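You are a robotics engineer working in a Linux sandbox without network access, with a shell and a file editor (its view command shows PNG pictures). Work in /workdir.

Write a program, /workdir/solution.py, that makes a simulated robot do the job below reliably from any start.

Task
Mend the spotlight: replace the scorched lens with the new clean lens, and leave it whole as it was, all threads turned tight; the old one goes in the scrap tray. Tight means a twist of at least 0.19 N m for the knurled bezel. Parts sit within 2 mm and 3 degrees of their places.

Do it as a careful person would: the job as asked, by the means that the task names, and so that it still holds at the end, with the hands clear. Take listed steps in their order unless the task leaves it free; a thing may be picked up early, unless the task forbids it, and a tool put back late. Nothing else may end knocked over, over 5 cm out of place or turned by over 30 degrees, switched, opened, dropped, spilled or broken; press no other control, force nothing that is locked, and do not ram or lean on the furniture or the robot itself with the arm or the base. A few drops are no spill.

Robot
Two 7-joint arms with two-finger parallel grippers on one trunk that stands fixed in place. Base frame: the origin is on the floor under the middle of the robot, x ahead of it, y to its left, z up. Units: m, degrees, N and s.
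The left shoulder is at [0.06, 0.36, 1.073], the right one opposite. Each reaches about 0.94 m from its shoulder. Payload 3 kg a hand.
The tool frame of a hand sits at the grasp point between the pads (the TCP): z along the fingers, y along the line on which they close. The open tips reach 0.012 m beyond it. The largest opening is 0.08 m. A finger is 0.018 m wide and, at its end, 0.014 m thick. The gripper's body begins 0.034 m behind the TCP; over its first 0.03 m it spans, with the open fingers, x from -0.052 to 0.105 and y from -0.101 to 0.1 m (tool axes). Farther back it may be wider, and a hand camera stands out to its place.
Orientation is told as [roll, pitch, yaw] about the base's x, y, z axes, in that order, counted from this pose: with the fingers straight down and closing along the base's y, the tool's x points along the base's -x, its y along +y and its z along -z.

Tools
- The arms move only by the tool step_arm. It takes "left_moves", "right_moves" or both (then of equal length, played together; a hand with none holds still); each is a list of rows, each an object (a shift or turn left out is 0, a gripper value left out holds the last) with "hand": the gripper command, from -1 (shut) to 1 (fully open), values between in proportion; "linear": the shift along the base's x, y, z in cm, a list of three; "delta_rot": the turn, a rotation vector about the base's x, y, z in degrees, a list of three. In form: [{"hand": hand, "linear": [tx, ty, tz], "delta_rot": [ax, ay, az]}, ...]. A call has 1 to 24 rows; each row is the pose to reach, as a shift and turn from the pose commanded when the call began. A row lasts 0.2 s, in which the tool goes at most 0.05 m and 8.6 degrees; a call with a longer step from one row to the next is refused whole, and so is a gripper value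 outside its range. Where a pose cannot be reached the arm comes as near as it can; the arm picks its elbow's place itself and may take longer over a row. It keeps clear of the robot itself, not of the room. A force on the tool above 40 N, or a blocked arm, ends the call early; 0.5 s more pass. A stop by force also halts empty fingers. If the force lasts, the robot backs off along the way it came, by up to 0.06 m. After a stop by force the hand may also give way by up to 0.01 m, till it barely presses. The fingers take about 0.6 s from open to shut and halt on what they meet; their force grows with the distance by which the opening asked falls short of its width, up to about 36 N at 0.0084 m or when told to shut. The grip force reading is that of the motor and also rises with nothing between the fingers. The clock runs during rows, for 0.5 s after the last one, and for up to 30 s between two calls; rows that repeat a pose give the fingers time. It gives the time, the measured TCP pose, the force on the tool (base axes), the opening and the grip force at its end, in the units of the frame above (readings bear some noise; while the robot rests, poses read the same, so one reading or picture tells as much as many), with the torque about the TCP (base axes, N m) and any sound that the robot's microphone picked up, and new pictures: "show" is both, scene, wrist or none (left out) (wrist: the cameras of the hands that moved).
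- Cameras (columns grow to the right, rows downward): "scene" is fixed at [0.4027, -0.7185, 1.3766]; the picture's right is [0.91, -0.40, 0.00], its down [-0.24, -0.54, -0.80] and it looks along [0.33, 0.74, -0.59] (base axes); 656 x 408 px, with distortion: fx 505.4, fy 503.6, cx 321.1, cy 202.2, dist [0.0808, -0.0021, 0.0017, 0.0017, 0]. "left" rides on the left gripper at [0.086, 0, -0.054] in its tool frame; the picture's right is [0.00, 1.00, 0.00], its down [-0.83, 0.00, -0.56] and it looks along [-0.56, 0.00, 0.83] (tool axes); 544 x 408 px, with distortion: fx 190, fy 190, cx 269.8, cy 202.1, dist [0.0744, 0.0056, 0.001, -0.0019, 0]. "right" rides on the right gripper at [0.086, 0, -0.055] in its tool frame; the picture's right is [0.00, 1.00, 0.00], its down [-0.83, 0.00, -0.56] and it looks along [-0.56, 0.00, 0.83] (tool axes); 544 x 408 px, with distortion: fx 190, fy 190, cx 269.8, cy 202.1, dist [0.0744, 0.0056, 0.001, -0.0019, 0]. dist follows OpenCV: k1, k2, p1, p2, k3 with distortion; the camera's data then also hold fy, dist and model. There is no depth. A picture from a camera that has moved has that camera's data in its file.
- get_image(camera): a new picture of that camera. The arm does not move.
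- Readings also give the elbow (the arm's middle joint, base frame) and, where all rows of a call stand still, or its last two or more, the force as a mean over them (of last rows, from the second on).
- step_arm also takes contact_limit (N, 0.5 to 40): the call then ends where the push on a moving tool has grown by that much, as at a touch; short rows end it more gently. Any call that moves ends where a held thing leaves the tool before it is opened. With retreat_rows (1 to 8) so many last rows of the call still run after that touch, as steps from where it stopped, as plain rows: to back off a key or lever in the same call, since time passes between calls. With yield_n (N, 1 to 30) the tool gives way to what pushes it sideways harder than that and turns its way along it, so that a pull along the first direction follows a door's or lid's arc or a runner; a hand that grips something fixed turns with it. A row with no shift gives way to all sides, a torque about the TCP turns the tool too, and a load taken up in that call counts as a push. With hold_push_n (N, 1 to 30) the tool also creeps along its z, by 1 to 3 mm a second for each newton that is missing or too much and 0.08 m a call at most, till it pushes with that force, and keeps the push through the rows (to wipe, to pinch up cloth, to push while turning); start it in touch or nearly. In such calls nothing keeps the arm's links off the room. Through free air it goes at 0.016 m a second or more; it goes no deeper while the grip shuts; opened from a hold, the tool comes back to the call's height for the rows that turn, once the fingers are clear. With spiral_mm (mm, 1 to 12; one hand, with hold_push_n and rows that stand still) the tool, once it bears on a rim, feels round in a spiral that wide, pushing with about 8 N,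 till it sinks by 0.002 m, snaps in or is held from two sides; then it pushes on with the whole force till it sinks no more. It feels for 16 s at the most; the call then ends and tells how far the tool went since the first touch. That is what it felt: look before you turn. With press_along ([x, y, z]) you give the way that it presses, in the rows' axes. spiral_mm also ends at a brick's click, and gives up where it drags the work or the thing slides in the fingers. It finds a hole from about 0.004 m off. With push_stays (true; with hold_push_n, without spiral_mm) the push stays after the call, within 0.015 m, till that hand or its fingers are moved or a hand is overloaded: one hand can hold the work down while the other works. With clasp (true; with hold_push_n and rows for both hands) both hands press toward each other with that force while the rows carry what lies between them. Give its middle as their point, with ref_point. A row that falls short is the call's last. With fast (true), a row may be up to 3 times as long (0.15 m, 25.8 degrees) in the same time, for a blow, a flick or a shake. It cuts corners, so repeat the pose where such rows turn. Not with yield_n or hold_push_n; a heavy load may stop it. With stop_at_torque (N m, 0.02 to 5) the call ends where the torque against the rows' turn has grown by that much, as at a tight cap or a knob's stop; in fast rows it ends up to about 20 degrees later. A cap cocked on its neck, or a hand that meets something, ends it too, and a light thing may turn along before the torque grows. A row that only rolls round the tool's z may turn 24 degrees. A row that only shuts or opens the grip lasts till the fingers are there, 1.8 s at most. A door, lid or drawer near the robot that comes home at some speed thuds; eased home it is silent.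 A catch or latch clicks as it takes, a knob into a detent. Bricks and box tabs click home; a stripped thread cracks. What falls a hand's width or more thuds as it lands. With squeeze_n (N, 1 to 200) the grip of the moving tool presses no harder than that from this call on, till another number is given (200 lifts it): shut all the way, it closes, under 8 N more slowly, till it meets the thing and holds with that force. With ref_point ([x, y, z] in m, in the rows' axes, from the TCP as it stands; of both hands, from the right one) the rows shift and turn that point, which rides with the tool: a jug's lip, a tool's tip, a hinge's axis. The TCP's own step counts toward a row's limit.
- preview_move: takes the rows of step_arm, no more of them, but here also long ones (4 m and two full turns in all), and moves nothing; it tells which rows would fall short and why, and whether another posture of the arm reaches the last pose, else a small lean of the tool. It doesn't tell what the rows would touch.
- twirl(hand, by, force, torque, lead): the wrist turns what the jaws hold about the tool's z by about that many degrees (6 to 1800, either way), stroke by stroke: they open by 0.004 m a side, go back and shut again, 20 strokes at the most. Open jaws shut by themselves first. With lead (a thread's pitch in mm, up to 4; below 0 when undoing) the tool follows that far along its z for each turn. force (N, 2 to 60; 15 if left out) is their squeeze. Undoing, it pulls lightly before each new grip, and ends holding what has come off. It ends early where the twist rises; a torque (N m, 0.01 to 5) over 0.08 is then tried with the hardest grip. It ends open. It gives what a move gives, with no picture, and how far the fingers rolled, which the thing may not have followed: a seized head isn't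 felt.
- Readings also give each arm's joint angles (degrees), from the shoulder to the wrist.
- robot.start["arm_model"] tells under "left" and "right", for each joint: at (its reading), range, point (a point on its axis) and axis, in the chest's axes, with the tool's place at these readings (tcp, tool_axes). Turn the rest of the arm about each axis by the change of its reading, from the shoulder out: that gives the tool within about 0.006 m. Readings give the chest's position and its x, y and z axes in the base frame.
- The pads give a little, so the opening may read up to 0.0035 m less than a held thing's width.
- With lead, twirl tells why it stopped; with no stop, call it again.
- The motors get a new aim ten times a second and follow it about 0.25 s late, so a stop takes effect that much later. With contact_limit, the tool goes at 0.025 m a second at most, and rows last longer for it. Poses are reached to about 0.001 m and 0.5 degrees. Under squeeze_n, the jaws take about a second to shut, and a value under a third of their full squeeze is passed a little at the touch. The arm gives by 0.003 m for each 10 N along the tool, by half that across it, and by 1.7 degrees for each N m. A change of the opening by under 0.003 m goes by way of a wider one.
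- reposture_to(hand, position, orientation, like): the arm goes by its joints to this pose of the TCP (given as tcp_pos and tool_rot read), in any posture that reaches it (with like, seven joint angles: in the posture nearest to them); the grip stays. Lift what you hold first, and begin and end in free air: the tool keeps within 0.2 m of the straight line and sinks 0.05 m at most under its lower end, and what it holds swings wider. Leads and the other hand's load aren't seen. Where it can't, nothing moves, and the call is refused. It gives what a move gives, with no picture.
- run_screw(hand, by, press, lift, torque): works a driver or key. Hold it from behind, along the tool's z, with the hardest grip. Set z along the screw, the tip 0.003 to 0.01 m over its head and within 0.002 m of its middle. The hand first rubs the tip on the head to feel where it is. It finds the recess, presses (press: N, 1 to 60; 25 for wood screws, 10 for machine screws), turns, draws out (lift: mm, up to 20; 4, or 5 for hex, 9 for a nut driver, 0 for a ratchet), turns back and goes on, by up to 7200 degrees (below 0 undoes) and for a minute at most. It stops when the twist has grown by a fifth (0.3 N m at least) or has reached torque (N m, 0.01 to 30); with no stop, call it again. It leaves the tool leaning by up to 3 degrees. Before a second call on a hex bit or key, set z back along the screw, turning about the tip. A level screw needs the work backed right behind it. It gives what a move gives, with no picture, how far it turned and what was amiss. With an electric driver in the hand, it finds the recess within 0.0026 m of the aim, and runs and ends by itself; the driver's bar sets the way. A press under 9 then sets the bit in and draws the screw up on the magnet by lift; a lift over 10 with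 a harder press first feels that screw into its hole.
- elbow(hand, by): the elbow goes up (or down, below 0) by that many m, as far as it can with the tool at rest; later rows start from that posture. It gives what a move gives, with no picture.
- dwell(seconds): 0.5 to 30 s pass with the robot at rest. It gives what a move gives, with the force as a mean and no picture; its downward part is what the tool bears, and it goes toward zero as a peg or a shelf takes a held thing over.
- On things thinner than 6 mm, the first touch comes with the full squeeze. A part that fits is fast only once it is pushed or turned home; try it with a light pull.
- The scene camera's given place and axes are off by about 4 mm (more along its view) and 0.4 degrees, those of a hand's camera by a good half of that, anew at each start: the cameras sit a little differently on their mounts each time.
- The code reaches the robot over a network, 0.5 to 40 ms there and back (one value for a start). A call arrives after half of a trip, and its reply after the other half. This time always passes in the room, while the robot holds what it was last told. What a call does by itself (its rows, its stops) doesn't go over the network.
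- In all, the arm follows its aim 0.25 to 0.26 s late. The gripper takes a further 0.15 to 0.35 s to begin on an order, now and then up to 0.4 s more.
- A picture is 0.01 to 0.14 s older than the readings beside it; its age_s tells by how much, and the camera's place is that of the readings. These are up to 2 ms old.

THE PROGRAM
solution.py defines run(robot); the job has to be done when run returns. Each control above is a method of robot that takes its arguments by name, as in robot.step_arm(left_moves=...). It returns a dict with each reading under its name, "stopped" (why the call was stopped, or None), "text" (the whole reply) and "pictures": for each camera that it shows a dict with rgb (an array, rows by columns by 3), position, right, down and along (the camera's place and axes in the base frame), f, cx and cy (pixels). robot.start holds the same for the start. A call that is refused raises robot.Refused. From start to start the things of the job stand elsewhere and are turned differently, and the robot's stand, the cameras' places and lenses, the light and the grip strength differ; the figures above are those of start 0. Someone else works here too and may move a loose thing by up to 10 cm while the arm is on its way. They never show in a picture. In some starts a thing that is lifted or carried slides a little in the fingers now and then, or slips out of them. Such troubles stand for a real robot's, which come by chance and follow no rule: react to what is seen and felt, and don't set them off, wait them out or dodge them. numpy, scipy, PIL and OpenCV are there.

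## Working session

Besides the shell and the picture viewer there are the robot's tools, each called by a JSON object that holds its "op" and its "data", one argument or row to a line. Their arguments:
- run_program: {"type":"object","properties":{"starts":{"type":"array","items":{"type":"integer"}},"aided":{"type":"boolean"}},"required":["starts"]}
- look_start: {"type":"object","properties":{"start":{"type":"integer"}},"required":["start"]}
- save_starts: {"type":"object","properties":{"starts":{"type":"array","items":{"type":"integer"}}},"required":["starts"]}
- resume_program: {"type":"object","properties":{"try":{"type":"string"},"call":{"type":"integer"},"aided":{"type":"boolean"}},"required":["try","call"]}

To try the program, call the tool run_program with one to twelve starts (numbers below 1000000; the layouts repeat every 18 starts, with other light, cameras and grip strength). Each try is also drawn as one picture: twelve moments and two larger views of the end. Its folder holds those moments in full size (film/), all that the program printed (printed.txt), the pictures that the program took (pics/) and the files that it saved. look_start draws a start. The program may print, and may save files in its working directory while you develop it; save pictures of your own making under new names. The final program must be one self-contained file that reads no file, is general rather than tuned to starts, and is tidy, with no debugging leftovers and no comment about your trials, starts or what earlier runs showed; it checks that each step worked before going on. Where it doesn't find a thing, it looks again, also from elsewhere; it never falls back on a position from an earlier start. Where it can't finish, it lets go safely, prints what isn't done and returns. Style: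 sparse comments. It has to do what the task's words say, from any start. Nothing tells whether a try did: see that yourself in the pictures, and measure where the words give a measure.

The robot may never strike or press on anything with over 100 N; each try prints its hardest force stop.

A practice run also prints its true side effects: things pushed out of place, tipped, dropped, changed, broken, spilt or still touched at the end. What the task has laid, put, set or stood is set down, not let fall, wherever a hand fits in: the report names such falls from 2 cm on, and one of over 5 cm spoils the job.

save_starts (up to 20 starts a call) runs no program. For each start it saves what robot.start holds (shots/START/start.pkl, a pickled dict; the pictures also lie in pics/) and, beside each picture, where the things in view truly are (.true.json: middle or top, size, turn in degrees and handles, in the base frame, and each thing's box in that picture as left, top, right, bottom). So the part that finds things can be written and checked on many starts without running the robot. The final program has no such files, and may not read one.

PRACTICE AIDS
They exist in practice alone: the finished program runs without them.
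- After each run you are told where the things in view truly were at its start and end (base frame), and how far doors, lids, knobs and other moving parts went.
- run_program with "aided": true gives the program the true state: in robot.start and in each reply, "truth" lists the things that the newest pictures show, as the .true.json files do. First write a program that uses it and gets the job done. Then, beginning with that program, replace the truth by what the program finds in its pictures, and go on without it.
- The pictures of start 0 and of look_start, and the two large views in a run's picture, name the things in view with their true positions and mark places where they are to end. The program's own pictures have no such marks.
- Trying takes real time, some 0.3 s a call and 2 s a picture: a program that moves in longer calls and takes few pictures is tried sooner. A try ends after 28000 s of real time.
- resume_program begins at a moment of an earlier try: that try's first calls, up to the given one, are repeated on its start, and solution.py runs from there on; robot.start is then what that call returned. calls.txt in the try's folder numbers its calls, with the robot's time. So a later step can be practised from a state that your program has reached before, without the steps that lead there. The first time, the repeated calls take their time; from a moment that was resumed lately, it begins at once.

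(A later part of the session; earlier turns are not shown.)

View /workdir/tmp/a.png

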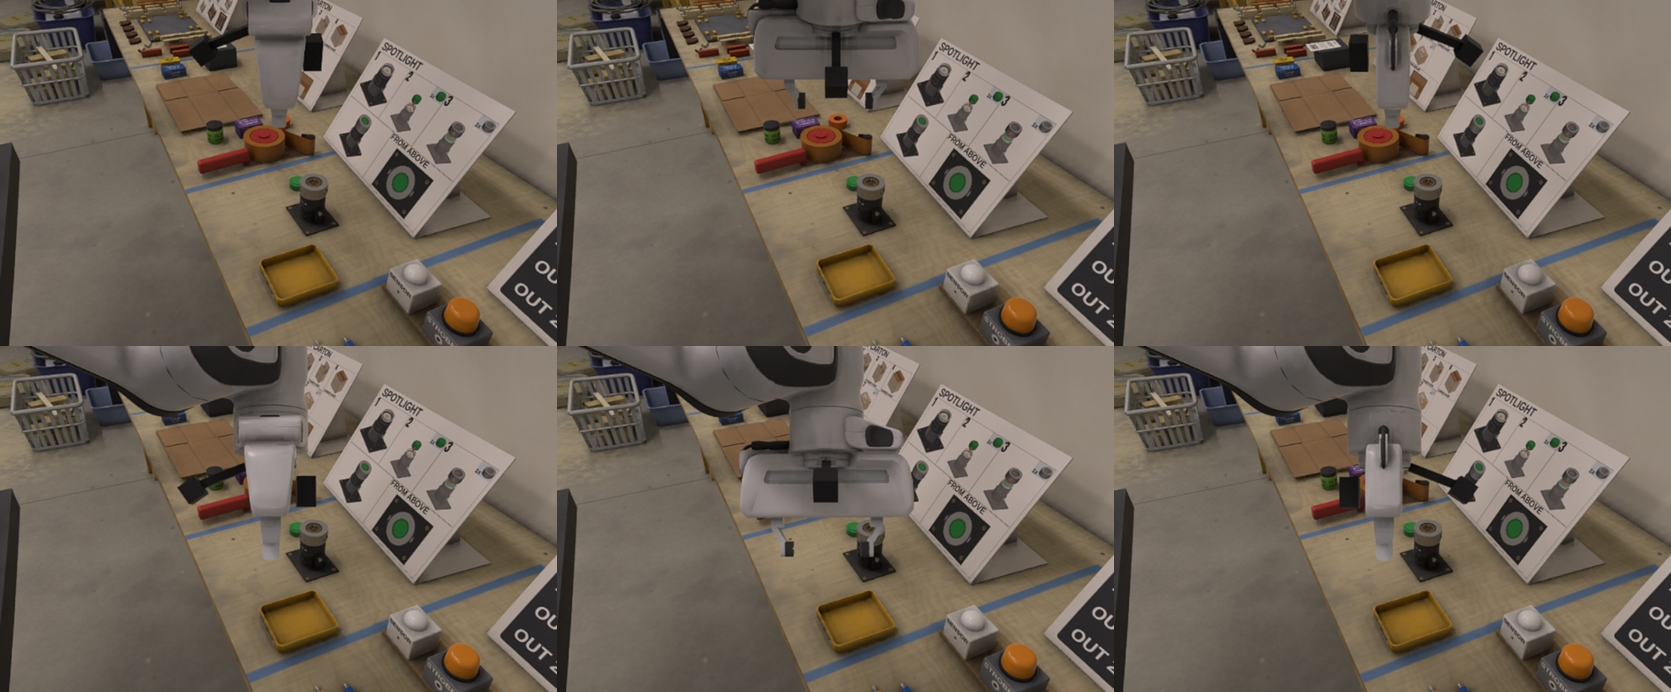

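```bash
cd /workdir; cat > tmp/g.py <<'E'
import json,cv2,numpy as np,glob
from scipy.spatial.transform import Rotation as Rot
R0=np.diag([-1.,1.,-1.])
fs=sorted(glob.glob('runs/011_start0/pics/*scene.png'))[-3:]
poses=[([0.5617,-0.3601,1.0511],[-36,-0.3,-23.9]),([0.5597,-0.3601,1.0501],[-0.1,36,66]),([0.5605,-0.3596,1.0502],[36,0,156])]
outs=[]
for k,(f,(p,e)) in enumerate(zip(fs,poses)):
    c=json.load(open(f[:-4]+'.json')); im=cv2.imread(f)
    R=Rot.from_euler('xyz',e,degrees=True).as_matrix()@R0
    a,z=np.meshgrid(np.arange(-130,130,.5)*1e-3,np.arange(-170,30,.5)*1e-3)
    T=np.stack([a,0*a,z],-1) if k!=1 else np.stack([0*a,a,z],-1)
    P=T@R.T+p-np.array(c['position']); q=P@np.array([c['right'],c['down'],c['along']]).T
    x,y=q[...,0]/q[...,2],q[...,1]/q[...,2]; r2=x*x+y*y; d=1+c['dist'][0]*r2
    o=cv2.remap(im,(x*d*c['f']+c['cx']).astype('f4'),(y*d*c['fy']+c['cy']).astype('f4'),cv2.INTER_CUBIC)
    o=np.clip(o*1.5,0,255).astype('u1')
    for i in range(20,520,40): o[::4,i]=(0,255,255) if i!=260 else (0,0,255)
    for i in range(20,400,40): o[i,::4]=(0,255,255) if i!=340 else (0,0,255)
    outs.append(o)
cv2.imwrite('tmp/a.png',np.hstack(outs))
E
python3 tmp/g.py
```

```text
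(no output)
```

View /workdir/tmp/a.png

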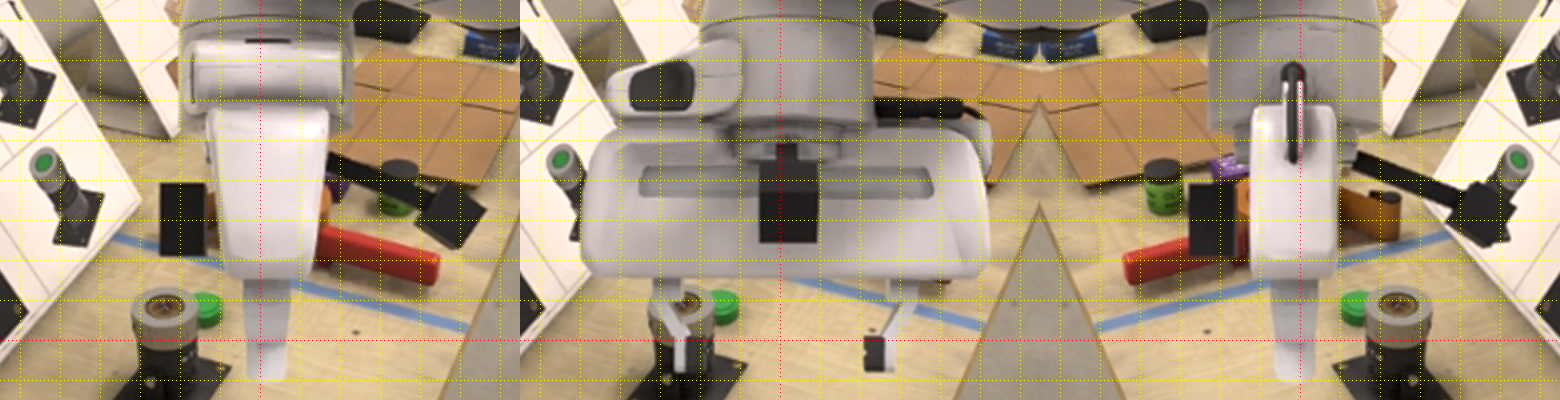

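```bash
cd /workdir; cat > base1.py <<'E'
import numpy as np, cv2, pickle
from scipy.spatial.transform import Rotation as Rot
np.set_printoptions(suppress=True,linewidth=200,precision=4)
LOG=open('log.txt','w')
def say(*a):
    print(*a,file=LOG); LOG.flush()
R0=np.diag([-1.,1.,-1.])
def frame(rpy): return Rot.from_euler('xyz',rpy,degrees=True).as_matrix()@R0
def short(r):
    return [l[:150] for l in r['text'].split('\n') if not l.startswith(('left','right','chest','t:'))]
KNOWN={}; DATA=[]
NAMES=('knurled bezel','scorched lens','clean lens','scrap tray')
def note(r):
    for t in r.get('truth',[]): KNOWN[t['name']]=t
def pos(n): return np.array(KNOWN[n]['centre'])
def ts(n):
    t=KNOWN.get(n); return f"{n.split()[0][:5]} {t['centre']} tilt {t['tilt']}" if t else ''
class Lost(Exception): pass
class Hand:
    def __init__(s,robot,side):
        s.robot=robot; s.side=side; s.sign=1 if side=='right' else -1
        s.sh=np.array([0.06,-0.36*s.sign,1.073]); s.r=robot.start; s.sync(); s.load=None
    def g(s,k): return np.array(s.r[s.side+'_'+k],float)
    def az(s,p): return np.degrees(np.arctan2(p[1]-s.sh[1],p[0]-s.sh[0]))
    def sync(s):
        s.p=s.g('tcp_pos'); e=s.g('tool_rot'); guess=s.az(s.p)-s.sign*s.g('joint angles')[6]
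        e[2]+=360*np.round((guess-e[2])/360); s.e=e
    def stretch(s,p,e):
        z=frame(e)[:,2]; w=p-0.207*z-s.sh; u=w-z*(w@z); u/=np.linalg.norm(u)
        return np.linalg.norm(w-0.088*u)
    def log(s,tag=''):
        say(s.side[0],tag,'t',s.r['t'],s.g('tcp_pos'),s.g('tool_rot'),'F',s.g('contact_force'),'Mz',s.g('moment')[2],'w',s.g('gripper_width'),'j4,7',s.g('joint angles')[[3,6]],short(s.r) or '')
    def go(s,p=None,e=None,hand=None,step=0.04,hold=0,**kw):
        p=s.p.copy() if p is None else np.array(p,float); e=s.e.copy() if e is None else np.array(e,float)
        n=max(1,int(np.ceil(max(np.linalg.norm(p-s.p)/step,np.linalg.norm(e-s.e)/8))))
        path=[(s.p+(p-s.p)*i/n,s.e+(e-s.e)*i/n) for i in list(range(1,n+1))+[n]*hold]
        for k in range(0,len(path),22):
            part=path[k:k+22]
            rows=[{'linear':list(100*(q-s.p)),'delta_rot':list(Rot.from_matrix(frame(a)@frame(s.e).T).as_rotvec(degrees=True))} for q,a in part]
            if hand is not None:
                for row in rows: row['hand']=hand
            s.r=s.robot.step_arm(**{s.side+'_moves':rows},**kw); s.p,s.e=part[-1]
            if s.r['stopped'] or np.linalg.norm(s.p-s.g('tcp_pos'))>0.004:
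                if not s.r['stopped']: s.log(f'SHORT of {s.p}')
                s.sync(); break
        if s.load and (s.g('gripper_width')<0.02 or 'left the tool' in (s.r['stopped'] or '')):
            s.log('LOST '+s.load); s.load=None; raise Lost
    def settle(s,p):
        for i in range(3):
            d=p-s.g('tcp_pos')
            if np.linalg.norm(d)<0.0007: break
            s.go(s.p+0.7*d)
    def call(s,name,**kw):
        s.r=getattr(s.robot,name)(**kw); s.sync(); return s.r
    def pic(s,tag,cam=None):
        cam=cam or s.side
        r=s.robot.get_image(camera=cam); note(r)
        d=dict(r['pictures'][cam]); d['rgb']=cv2.imencode('.png',d['rgb'])[1]
        DATA.append(dict(tag=tag,cam=cam,pic=d,truth=r.get('truth'),tcp=r[s.side+'_tcp_pos'],rot=r[s.side+'_tool_rot'],w=r[s.side+'_gripper_width']))
        pickle.dump(DATA,open('data.pkl','wb'))
    def peek(s,tag):
        s.pic(tag); t=KNOWN[s.load]
        say('   ',tag,'in hand',s.load,1000*(frame(s.g('tool_rot')).T@(np.array(t['centre'])-s.g('tcp_pos'))).round(4),'tilt',t['tilt'],'w',s.g('gripper_width'))
BOX=[(-.03,.03,-.105,.105,-.034),(-.055,-.03,-.03,.03,-.045),(.03,.112,-.018,.018,-.048),(-.011,.011,.04,.058,.012),(-.011,.011,-.058,-.04,.012)]
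PTS=np.array([(x,y,b[4]) for b in BOX for x in np.linspace(b[0],b[1],5) for y in np.linspace(b[2],b[3],max(2,int((b[3]-b[2])/.012)))])
def gap(q,skip):
    d=np.full(len(q),1.)
    for n,t in list(KNOWN.items())+[('spot',dict(centre=SPOT,size=[.06,.06],yaw=0,tilt=0,foot_top_z=[.74,.837]))]:
        if n in skip or 'foot_top_z' not in t or 'leaflet' in n: continue
        a=np.radians(t['yaw']); v=q[:,:2]-t['centre'][:2]; v=np.abs(v@np.array([[np.cos(a),-np.sin(a)],[np.sin(a),np.cos(a)]]))-np.array(t['size'][:2])/2
        d=np.minimum(d,np.maximum(np.linalg.norm(np.maximum(v,0),axis=1),q[:,2]-t['foot_top_z'][1]))
    return min(d.min(),(SPOT[0]+.17+.5*(q[:,2]-.74)-q[:,0]).min())
def plan(hands,p,skip,pitches=(0,-10,-20,-28)):
    best=None
    for k,h in enumerate(hands):
        for pitch in pitches:
            for psi in range(-90,181,10):
                e=np.array([0,pitch,h.az(p)+h.sign*psi])
                if h.stretch(p,e)>0.713: continue
                c=30*k+abs(pitch)+20*(pitch!=0)+abs(psi)*.03+3000*max(0,.02-gap(PTS@frame(e).T+p,skip))
                if best is None or c<best[0]: best=(c,h,e)
    return best
def run(robot):
    global SPOT
    note(robot.start)
    L,R=Hand(robot,'left'),Hand(robot,'right')
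    for h in sorted((L,R),key=lambda h:-abs(h.p[1])): h.go([0.64,-0.19*h.sign,1.03],[0,0,0],hold=1)
    L.pic('survey'); R.pic('survey'); R.pic('survey','scene')
    SPOT=pos('knurled bezel'); Z=.74
    A,B=sorted((L,R),key=lambda h:np.linalg.norm(h.sh-SPOT))
    def park(h): h.go([h.p[0],h.p[1],max(h.p[2],Z+.14)]); h.go([0.42,-0.45*h.sign,1.05],[0,0,0])
    park(B)
    at=lambda p,z:np.array([p[0],p[1],z])
    az=A.az(SPOT)
    A.go(at(SPOT,Z+.17),[0,0,az],hold=1); A.pic('spot')
    for psi in (0,-80,80,160):
        A.go(at(SPOT,Z+.125),[0,0,az+A.sign*psi],hold=1); A.pic('spot')
    A.go(at(SPOT,Z+.125),[0,0,az],hand=.1); A.settle(at(SPOT,Z+.115))
    A.go(A.p-[0,0,.02],step=.0015,contact_limit=3); A.log('top')
    A.go(A.p+[0,0,.005],hand=1,hold=3); A.go(at(SPOT,Z+.088)); A.settle(at(SPOT,Z+.088))
    for i in range(5):
        A.call('twirl',hand=A.side,by=-1300,force=20,lead=-2.0); A.log('undo')
        if 'come off' in (A.r['stopped'] or ''): break
    A.load='knurled bezel'
    def spot_free(skip):
        best=None
        for x in np.arange(SPOT[0]-.3,SPOT[0]+.1,.01):
            for y in np.arange(SPOT[1]-.17,SPOT[1]+.17,.01):
                p=np.array([x,y,Z+.016])
                if x<SPOT[0]-.16 or A.stretch(p,[0,0,0])>.705: continue
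                c=min(gap(at(p,Z)[None],skip),.085)-.05*np.linalg.norm(p-SPOT)
                if best is None or c>best[0]: best=(c,p)
        return best[1]
    def lay(h,p,e):
        h.go(at(h.p,Z+.135),step=.02); h.peek('lifted')
        h.go(at(p,Z+.135),e); h.peek('over'); h.go(p+[0,0,.015]); h.peek('low')
        h.go(h.p-[0,0,.03],step=.002,contact_limit=3); h.log('down'); n=h.load; h.load=None
        h.go(hand=1 if 'bezel' in n else .45); h.go(at(h.p,Z+.08),hold=1); h.pic('laid'); say('   laid',ts(n)); h.go(at(h.p,Z+.135))
    def pick(n,hands):
        for i in range(4):
            p=at(pos(n),pos(n)[2]+(.004 if 'bezel' in n else .010))
            c,h,e=plan(hands,p,[n]); say('plan',n,round(c),h.side,e)
            if h is B: park(A)
            h.go(at(h.p,max(h.p[2],Z+.135)),hand=1); h.go(at(p,Z+.135),e,hold=1); h.pic('above'); say('   above',ts(n))
            if np.linalg.norm((pos(n)-p)[:2])>.005: say('MOVED',n,p,pos(n)); continue
            h.go(p+[0,0,.035],hold=1); h.pic('near')
            if np.linalg.norm((pos(n)-p)[:2])>.005: say('MOVED late',n,p,pos(n)); continue
            h.go(p,step=.01,contact_limit=5); h.settle(p); h.go(hand=-1,squeeze_n=25); h.log('grip')
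            if h.g('gripper_width')<.01: h.go(hand=1); say('MISSED'); continue
            h.load=n; return h,e
        raise RuntimeError
    def lost(n):
        for h in (A,B):
            if h.p[0]>.5: h.pic('lost'); h.go(at(h.p,Z+.2),hand=1,hold=5); h.pic('lost')
        A.pic('lost','scene'); say('AFTER LOSS',KNOWN[n])
        if KNOWN[n]['tilt']>10: raise RuntimeError('flipped')
    def fetch(n):
        for i in range(4):
            try:
                h,e=pick(n,[A,B])
                if h is A and e[1]==0: return
                p=spot_free([n]); p[2]=Z+.019; c,_,e2=plan([h],p,[n],[e[1]]); lay(h,p,e2)
                if h is B: park(B)
            except Lost: lost(n)
    def seat(n,z):
        for i in range(4):
            try:
                fetch(n); A.go(at(A.p,Z+.135),step=.02); A.peek('lifted'); A.go(at(SPOT,Z+.135),[0,0,az],hold=1); A.peek('over seat')
                A.go(at(SPOT,z+(.024 if 'bezel' in n else .012))); A.settle(A.p); A.peek('at seat')
                A.go(A.p-[0,0,.035],step=.0015,contact_limit=4); A.log('touch')
                if A.g('tcp_pos')[2]>z+.002: A.go(hold=2,hold_push_n=8,spiral_mm=5); A.sync(); A.log('spiral')
                A.load=None; return
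            except Lost: lost(n)
    try:
        p=spot_free(['knurled bezel']); lay(A,p,plan([A],p,['knurled bezel'],[0])[2])
    except Lost: lost('knurled bezel')
    A.go(at(A.p,Z+.135)); A.go(at(SPOT,Z+.125),[0,0,az],hand=1,hold=1); A.pic('old')
    A.go(at(SPOT,Z+.0975),step=.01); A.settle(at(SPOT,Z+.0975)); A.go(hand=-1,squeeze_n=25); A.log('grip old'); A.load='scorched lens'
    for i in range(3):
        try:
            if not A.load:
                if np.linalg.norm((pos('scorched lens')-pos('scrap tray'))[:2])<.04: break
                fetch('scorched lens')
            for k in range(3):
                t=pos('scrap tray'); u=(A.sh-t)[:2]; p=at(t[:2]+.015*u/np.linalg.norm(u),Z+.023)
                c,_,e=plan([A],p,['scrap tray','scorched lens']); say('plan tray',round(c),e)
                A.go(at(A.p,Z+.135),step=.02); A.go(at(p,Z+.135),e); A.peek('tray')
                if np.linalg.norm(pos('scrap tray')-t)<.005: break
                say('MOVED tray',t,pos('scrap tray'))
            lay(A,p,e); break
        except Lost: lost('scorched lens')
    seat('clean lens',Z+.097)
    A.go(hand=.6); A.go(at(SPOT,Z+.125),hand=1,hold=1); A.pic('seated'); say('   seated',ts('clean lens'))
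    seat('knurled bezel',Z+.095)
    for i in range(4):
        A.call('twirl',hand=A.side,by=1300,force=15,lead=2.0,torque=.25); A.log('screw')
        if A.r['stopped']: break
    A.go(at(A.p,Z+.13),hand=1,hold=1); A.pic('end'); say('END',[ts(n) for n in NAMES],KNOWN['knurled bezel']['foot_top_z'])
E
cp base1.py solution.py
```

```text
(no output)
```

{"op": "run_program", "data": {
  "starts": [13,4,5,16],
  "aided": true
}}

```text
start 13: the program crashed; ended at 3 s after 3 calls; force stops 0; side effects: none; picture: runs/012_start13/film.png
truly, at the start (base frame, m): clean lens middle [0.754, 0.23, 0.749], turned 88.0 degrees; knurled bezel middle [0.815, 0.09, 0.825], turned -90.0 degrees; scorched lens middle [0.815, 0.09, 0.827], turned -90.0 degrees; scrap top [0.723, -0.058, 0.744], turned -84.0 degrees; red plug middle [0.635, -0.259, 0.746], turned -90.0 degrees; yellow plug middle [0.679, -0.202, 0.746], turned -90.0 degrees; blue plug middle [0.723, -0.214, 0.746], turned -90.0 degrees; green plug middle [0.767, -0.252, 0.746], turned -90.0 degrees; scrap tray middle [0.723, -0.058, 0.752], turned -84.0 degrees
truly, at the end (base frame, m): clean lens middle [0.754, 0.23, 0.749], turned 88.0 degrees; knurled bezel middle [0.815, 0.09, 0.825], turned -90.0 degrees; scorched lens middle [0.815, 0.09, 0.827], turned -90.0 degrees; scrap top [0.723, -0.058, 0.744], turned -84.0 degrees; yellow plug middle [0.679, -0.202, 0.746], turned -90.0 degrees; red plug middle [0.635, -0.259, 0.746], turned -90.0 degrees; blue plug middle [0.723, -0.214, 0.746], turned -90.0 degrees; green plug middle [0.767, -0.252, 0.746], turned -90.0 degrees; scrap tray middle [0.723, -0.058, 0.752], turned -84.0 degrees; red tape gun middle [0.784,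 0.356, 0.769], turned 2.0 degrees; glow paint jar middle [0.72, 0.48, 0.767], turned -90.0 degrees; cobweb pack middle [0.82, 0.48, 0.758], turned -2.0 degrees
Traceback (most recent call last):
  File "solution.py", line 88, in run
    L.pic('survey'); R.pic('survey'); R.pic('survey','scene')
    ~~~~~^^^^^^^^^^
  File "solution.py", line 59, in pic
    DATA.append(dict(tag=tag,cam=cam,pic=d,truth=r.get('truth'),tcp=r[s.side+'_tcp_pos'],rot=r[s.side+'_tool_rot'],w=r[s.side+'_gripper_width']))
                                                                    ~^^^^^^^^^^^^^^^^^^^
KeyError: 'left_tcp_pos'

start 4: the program crashed; ended at 2 s after 3 calls; force stops 0; side effects: none; picture: runs/012_start4/film.png
truly, at the start (base frame, m): clean lens middle [0.878, 0.083, 0.749], turned -73.0 degrees; knurled bezel middle [0.765, -0.01, 0.825], turned -90.0 degrees; scorched lens middle [0.765, -0.01, 0.827], turned -90.0 degrees; scrap top [0.691, -0.176, 0.744], turned -96.0 degrees; red tape gun middle [0.734, 0.256, 0.769], turned 2.0 degrees; glow paint jar middle [0.67, 0.38, 0.767], turned -90.0 degrees; cobweb pack middle [0.77, 0.38, 0.758], turned -2.0 degrees; yellow plug middle [0.629, -0.302, 0.746], turned -90.0 degrees; red plug middle [0.585, -0.359, 0.746], turned -90.0 degrees; blue plug middle [0.673, -0.314, 0.746], turned -90.0 degrees; scrap tray middle [0.691, -0.176, 0.752], turned -96.0 degrees; marking tape roll middle [0.87, 0.38, 0.752], turned 0.0 degrees; green plug middle [0.717, -0.352, 0.746], turned -90.0 degrees; wall kit carton right bottom flap middle [0.63, 0.52, 0.744], turned to -0.0 degrees (shut 90.0, open 0.0); wall kit carton right wall middle [0.715, 0.52, 0.744], turned to 2.0 degrees (shut 90.0,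 open 0.0); wall kit carton back bottom flap middle [0.626, 0.55, 0.751], turned to 0.0 degrees (shut 90.0, open 0.0)
truly, at the end (base frame, m): clean lens middle [0.878, 0.083, 0.749], turned -73.0 degrees; knurled bezel middle [0.765, -0.01, 0.825], turned -90.0 degrees; scorched lens middle [0.765, -0.01, 0.827], turned -90.0 degrees; scrap top [0.691, -0.176, 0.744], turned -96.0 degrees; scrap tray middle [0.691, -0.176, 0.752], turned -96.0 degrees; red tape gun middle [0.734, 0.256, 0.769], turned 2.0 degrees; yellow plug middle [0.629, -0.302, 0.746], turned -90.0 degrees; blue plug middle [0.673, -0.314, 0.746], turned -90.0 degrees; glow paint jar middle [0.67, 0.38, 0.767], turned -90.0 degrees; red plug middle [0.585, -0.359, 0.746], turned -90.0 degrees; green plug middle [0.717, -0.352, 0.746], turned -90.0 degrees; cobweb pack middle [0.77, 0.38, 0.758], turned -2.0 degrees; marking tape roll middle [0.87, 0.38, 0.752], turned 0.0 degrees; wall kit carton right bottom flap middle [0.63, 0.52, 0.744], turned to -0.0 degrees (shut 90.0, open 0.0); wall kit carton right wall middle [0.715, 0.52, 0.744], turned to 2.0 degrees (shut 90.0, open 0.0)
truly, parts that move: wall kit carton right bottom flap turns from 90 (shut) to 0 (open) degrees: -0 at the start, -0 to -0 on the way, -0 at the end; wall kit carton right wall turns from 90 (shut) to 0 (open) degrees: 2 at the start, 2 to 2 on the way, 2 at the end; wall kit carton back bottom flap turns from 90 (shut) to 0 (open) degrees: 0 at the start, 0 to 0 on the way, 0 at the end
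Traceback (most recent call last):
  File "solution.py", line 88, in run
    L.pic('survey'); R.pic('survey'); R.pic('survey','scene')
    ~~~~~^^^^^^^^^^
  File "solution.py", line 59, in pic
    DATA.append(dict(tag=tag,cam=cam,pic=d,truth=r.get('truth'),tcp=r[s.side+'_tcp_pos'],rot=r[s.side+'_tool_rot'],w=r[s.side+'_gripper_width']))
                                                                    ~^^^^^^^^^^^^^^^^^^^
KeyError: 'left_tcp_pos'

start 5: the program crashed; ended at 3 s after 3 calls; force stops 0; side effects: none; picture: runs/012_start5/film.png
truly, at the start (base frame, m): clean lens middle [0.819, -0.035, 0.749], turned 7.0 degrees; knurled bezel middle [0.765, 0.09, 0.825], turned -90.0 degrees; scorched lens middle [0.765, 0.09, 0.827], turned -90.0 degrees; scrap top [0.633, 0.095, 0.744], turned 27.0 degrees; red plug middle [0.585, -0.259, 0.746], turned -90.0 degrees; yellow plug middle [0.629, -0.202, 0.746], turned -90.0 degrees; blue plug middle [0.673, -0.214, 0.746], turned -90.0 degrees; scrap tray middle [0.633, 0.095, 0.752], turned 27.0 degrees; green plug middle [0.717, -0.252, 0.746], turned -90.0 degrees; red tape gun middle [0.734, 0.356, 0.769], turned 2.0 degrees; glow paint jar middle [0.67, 0.48, 0.767], turned -90.0 degrees
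truly, at the end (base frame, m): clean lens middle [0.819, -0.035, 0.749], turned 7.0 degrees; knurled bezel middle [0.765, 0.09, 0.825], turned -90.0 degrees; scorched lens middle [0.765, 0.09, 0.827], turned -90.0 degrees; scrap top [0.633, 0.095, 0.744], turned 27.0 degrees; yellow plug middle [0.629, -0.202, 0.746], turned -90.0 degrees; blue plug middle [0.673, -0.214, 0.746], turned -90.0 degrees; red plug middle [0.585, -0.259, 0.746], turned -90.0 degrees; scrap tray middle [0.633, 0.095, 0.752], turned 27.0 degrees; green plug middle [0.717, -0.252, 0.746], turned -90.0 degrees; red tape gun middle [0.734, 0.356, 0.769], turned 2.0 degrees; glow paint jar middle [0.67, 0.48, 0.767], turned -90.0 degrees; cobweb pack middle [0.77, 0.48, 0.758], turned -2.0 degrees; spotlight leaflet middle [1.027, 0.116, 0.873], turned -86.0 degrees
Traceback (most recent call last):
  File "solution.py", line 88, in run
    L.pic('survey'); R.pic('survey'); R.pic('survey','scene')
    ~~~~~^^^^^^^^^^
  File "solution.py", line 59, in pic
    DATA.append(dict(tag=tag,cam=cam,pic=d,truth=r.get('truth'),tcp=r[s.side+'_tcp_pos'],rot=r[s.side+'_tool_rot'],w=r[s.side+'_gripper_width']))
                                                                    ~^^^^^^^^^^^^^^^^^^^
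KeyError: 'left_tcp_pos'

start 16: the program crashed; ended at 3 s after 3 calls; force stops 0; side effects: none; picture: runs/012_start16/film.png
truly, at the start (base frame, m): clean lens middle [0.66, 0.147, 0.749], turned -68.0 degrees; knurled bezel middle [0.765, 0.04, 0.825], turned -90.0 degrees; scorched lens middle [0.765, 0.04, 0.827], turned -90.0 degrees; scrap top [0.773, -0.096, 0.744], turned -67.0 degrees; yellow plug middle [0.629, -0.252, 0.746], turned -90.0 degrees; blue plug middle [0.673, -0.264, 0.746], turned -90.0 degrees; green plug middle [0.717, -0.302, 0.746], turned -90.0 degrees; red plug middle [0.585, -0.309, 0.746], turned -90.0 degrees; glow paint jar middle [0.67, 0.43, 0.767], turned -90.0 degrees; scrap tray middle [0.773, -0.096, 0.752], turned -67.0 degrees; red tape gun middle [0.734, 0.306, 0.769], turned 2.0 degrees; cobweb pack middle [0.77, 0.43, 0.758], turned -2.0 degrees; wall kit carton right bottom flap middle [0.63, 0.57, 0.744], turned to -0.0 degrees (shut 90.0, open 0.0); wall kit carton back bottom flap middle [0.626, 0.6, 0.751], turned to 0.0 degrees (shut 90.0, open 0.0)
truly, at the end (base frame, m): clean lens middle [0.66, 0.147, 0.749], turned -68.0 degrees; knurled bezel middle [0.765, 0.04, 0.825], turned -90.0 degrees; scorched lens middle [0.765, 0.04, 0.827], turned -90.0 degrees; scrap top [0.773, -0.096, 0.744], turned -67.0 degrees; yellow plug middle [0.629, -0.252, 0.746], turned -90.0 degrees; blue plug middle [0.673, -0.264, 0.746], turned -90.0 degrees; red tape gun middle [0.734, 0.306, 0.769], turned 2.0 degrees; red plug middle [0.585, -0.309, 0.746], turned -90.0 degrees; green plug middle [0.717, -0.302, 0.746], turned -90.0 degrees; scrap tray middle [0.773, -0.096, 0.752],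 turned -67.0 degrees; glow paint jar middle [0.67, 0.43, 0.767], turned -90.0 degrees; cobweb pack middle [0.77, 0.43, 0.758], turned -2.0 degrees; marking tape roll middle [0.87, 0.43, 0.752], turned 0.0 degrees; spotlight leaflet middle [1.009, -0.019, 0.873], turned -86.0 degrees
truly, parts that move: wall kit carton right bottom flap turns from 90 (shut) to 0 (open) degrees: -0 at the start, -0 to -0 on the way, -0 at the end; wall kit carton back bottom flap turns from 90 (shut) to 0 (open) degrees: 0 at the start, 0 to 0 on the way, 0 at the end
Traceback (most recent call last):
  File "solution.py", line 88, in run
    L.pic('survey'); R.pic('survey'); R.pic('survey','scene')
    ~~~~~^^^^^^^^^^
  File "solution.py", line 59, in pic
    DATA.append(dict(tag=tag,cam=cam,pic=d,truth=r.get('truth'),tcp=r[s.side+'_tcp_pos'],rot=r[s.side+'_tool_rot'],w=r[s.side+'_gripper_width']))
                                                                    ~^^^^^^^^^^^^^^^^^^^
KeyError: 'left_tcp_pos'
```

```bash
cd /workdir; sed -i "s/tcp=r\[s.side+'_tcp_pos'\],rot=r\[s.side+'_tool_rot'\],w=r\[s.side+'_gripper_width'\]/tcp=s.g('tcp_pos'),rot=s.g('tool_rot'),w=s.g('gripper_width')/" base1.py; cp base1.py solution.py; rm -rf runs/012*
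```

```text
(no output)
```

{"op": "run_program", "data": {
  "starts": [13],
  "aided": true
}}

```text
start 13: the program ran to its end; ended at 304 s after 100 calls; force stops 0; side effects: none; picture: runs/013_start13/film.png
truly, at the start (base frame, m): clean lens middle [0.754, 0.23, 0.749], turned 88.0 degrees; knurled bezel middle [0.815, 0.09, 0.825], turned -90.0 degrees; scorched lens middle [0.815, 0.09, 0.827], turned -90.0 degrees; scrap top [0.723, -0.058, 0.744], turned -84.0 degrees; red plug middle [0.635, -0.259, 0.746], turned -90.0 degrees; yellow plug middle [0.679, -0.202, 0.746], turned -90.0 degrees; blue plug middle [0.723, -0.214, 0.746], turned -90.0 degrees; green plug middle [0.767, -0.252, 0.746], turned -90.0 degrees; scrap tray middle [0.723, -0.058, 0.752], turned -84.0 degrees
truly, at the end (base frame, m): clean lens middle [0.814, 0.09, 0.827], turned 149.0 degrees; knurled bezel middle [0.815, 0.09, 0.825], turned 87.0 degrees; scorched lens middle [0.711, -0.047, 0.753], turned -98.0 degrees; scrap top [0.724, -0.055, 0.744], turned -85.0 degrees; scrap tray middle [0.724, -0.055, 0.752], turned -85.0 degrees; spotlight leaflet middle [1.058, 0.152, 0.873], turned -88.0 degrees; red tape gun middle [0.784, 0.356, 0.769], turned 2.0 degrees; blue plug middle [0.723, -0.214, 0.746], turned -90.0 degrees; yellow plug middle [0.679, -0.202, 0.746], turned -90.0 degrees; green plug middle [0.767, -0.252, 0.746], turned -90.0 degrees; cobweb pack middle [0.82, 0.48, 0.758], turned -2.0 degrees; red plug middle [0.635, -0.259, 0.746], turned -90.0 degrees; marking tape roll middle [0.92, 0.48, 0.752], turned 0.0 degrees
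truly, parts that move: wall kit carton back top flap turns from 90 (shut) to 0 (open) degrees: 0 at the start, 0 to 0 on the way, 0 at the end
```

```bash
cd /workdir; d=$(ls -d runs/* | tail -1); cut -c1-230 $d/log.txt
```

```text
l top t 27.9 [0.8151 0.0899 0.8495] [  0.   -0.1 -19.7] F [ 0.9 -0.3  0.3] Mz -0.03 w 0.0441 j4,7 [41.3  1.9] ["stopped in row 6 (left hand): the force on the tool changed by as much as was asked; the commanded pose now lies on th
l undo t 105.7 [0.815  0.0903 0.8317] [-0.2  0.2 80.8] F [-0.2 -0.7 -0.3] Mz -0.03 w 0.0728 j4,7 [41. 98.] ['fingers rolled: -821.0', 'strokes: 7']
l undo t 151.5 [0.815  0.0895 0.8391] [ 0.  -0.2 81.1] F [ 1.4  0.6 -0.1] Mz -0.04 w 0.0567 j4,7 [39.8 98.3] ['fingers rolled: -540.0', 'strokes: 4', 'stopped: it has come off its thread and is still held']
    lifted in hand knurled bezel [-0.  -0.1  2.1] tilt 0 w 0.0566
    over in hand knurled bezel [-0.1  0.5  2.2] tilt 0 w 0.0566
    low in hand knurled bezel [-0.3 -0.1  2.7] tilt 0 w 0.0566
l down t 160.1 [0.6953 0.0899 0.755 ] [  0.   -0.1 -23.3] F [1.  0.3 0. ] Mz 0.0 w 0.0566 j4,7 [90.3  4.1] ["stopped in row 11 (left hand): the force on the tool changed by as much as was asked; the commanded pose now lies on the 
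   laid knurl [0.695, 0.09, 0.753] tilt 0
l grip old t 171.4 [0.815  0.09   0.8378] [  0.    0.2 -19.4] F [-0.2 -0.6 -0.7] Mz -0.01 w 0.0407 j4,7 [39.   1.7] 
plan tray 0 [  0.       0.     -32.2301]
    tray in hand scorched lens [ 0.1 -0.7 10.8] tilt 0 w 0.0407
    lifted in hand scorched lens [ 0.2 -0.1 10.8] tilt 0 w 0.0407
    over in hand scorched lens [ 0.1 -0.2 10.7] tilt 0 w 0.0407
    low in hand scorched lens [-0.7  0.  11.5] tilt 0 w 0.0407
l down t 179.2 [ 0.7098 -0.0497  0.7648] [  0.1   0.2 -31.8] F [-0.3  0.1 -0.4] Mz -0.02 w 0.0407 j4,7 [60.7  4. ] ["stopped in row 9 (left hand): the force on the tool changed by as much as was asked; the commanded pose now lies 
   laid scorc [0.711, -0.047, 0.753] tilt 0
plan clean lens 35 left [  0.       0.     -80.6097]
   above clean [0.754, 0.23, 0.749] tilt 0
l grip t 192.6 [0.7543 0.2295 0.7591] [ -0.2  -0.3 -80.7] F [-1.   0.  -0.6] Mz 0.02 w 0.0409 j4,7 [ 85.2 -62.1] 
    lifted in hand clean lens [ 1.2 -0.7 10.3] tilt 0 w 0.0409
    over seat in hand clean lens [ 0.7 -0.1 10.4] tilt 0 w 0.0409
    at seat in hand clean lens [ 0.6  0.5 10.3] tilt 0 w 0.0409
l touch t 201.8 [0.8152 0.0893 0.8371] [  0.   -0.1 -20.2] F [-1.3  0.   0.2] Mz -0.03 w 0.0409 j4,7 [39.9  0.8] ["stopped in row 11 (left hand): the force on the tool changed by as much as was asked; the commanded pose now lies o
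   seated clean [0.814, 0.09, 0.827] tilt 0
plan knurled bezel 0 left [  0.      0.    -23.035]
   above knurl [0.695, 0.09, 0.753] tilt 0
l grip t 211.3 [0.6946 0.09   0.7567] [ -0.1   0.  -22.9] F [ 0.1  0.  -1. ] Mz 0.01 w 0.057 j4,7 [90.5  3.6] 
    lifted in hand knurled bezel [-0.8 -0.2  3.5] tilt 0 w 0.057
    over seat in hand knurled bezel [-0.4  0.1  3.9] tilt 0 w 0.057
    at seat in hand knurled bezel [-0.7  0.2  3.9] tilt 0 w 0.057
l touch t 220.8 [0.8153 0.0898 0.841 ] [  0.   -0.1 -19.5] F [ 0.1 -0.2  1.1] Mz -0.01 w 0.057 j4,7 [40.3  1.4] ["stopped in row 16 (left hand): the force on the tool changed by as much as was asked; the commanded pose now lies on
l spiral t 226.0 [0.816  0.0895 0.8336] [  0.3   0.1 -20. ] F [ 1.  -0.9  0.5] Mz -0.05 w 0.0569 j4,7 [37.4  1. ] ['the left tool went since the first touch: [0.0003, -0.0001, -0.0072]', 'stopped in row 3 (left hand): it sank and 
l screw t 302.5 [0.8145 0.0895 0.8294] [   0.     1.1 -136.9] F [ 1.   0.4 -0.1] Mz -0.03 w 0.0718 j4,7 [  42.1 -112.5] ['fingers rolled: 1042.0', 'strokes: 8', 'stopped: the twist at the wrist rose to the torque asked for']
END ['knurl [0.815, 0.09, 0.825] tilt 0', 'scorc [0.711, -0.047, 0.753] tilt 0', 'clean [0.814, 0.09, 0.827] tilt 0', 'scrap [0.724, -0.055, 0.752] tilt 0'] [0.812, 0.837]
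```

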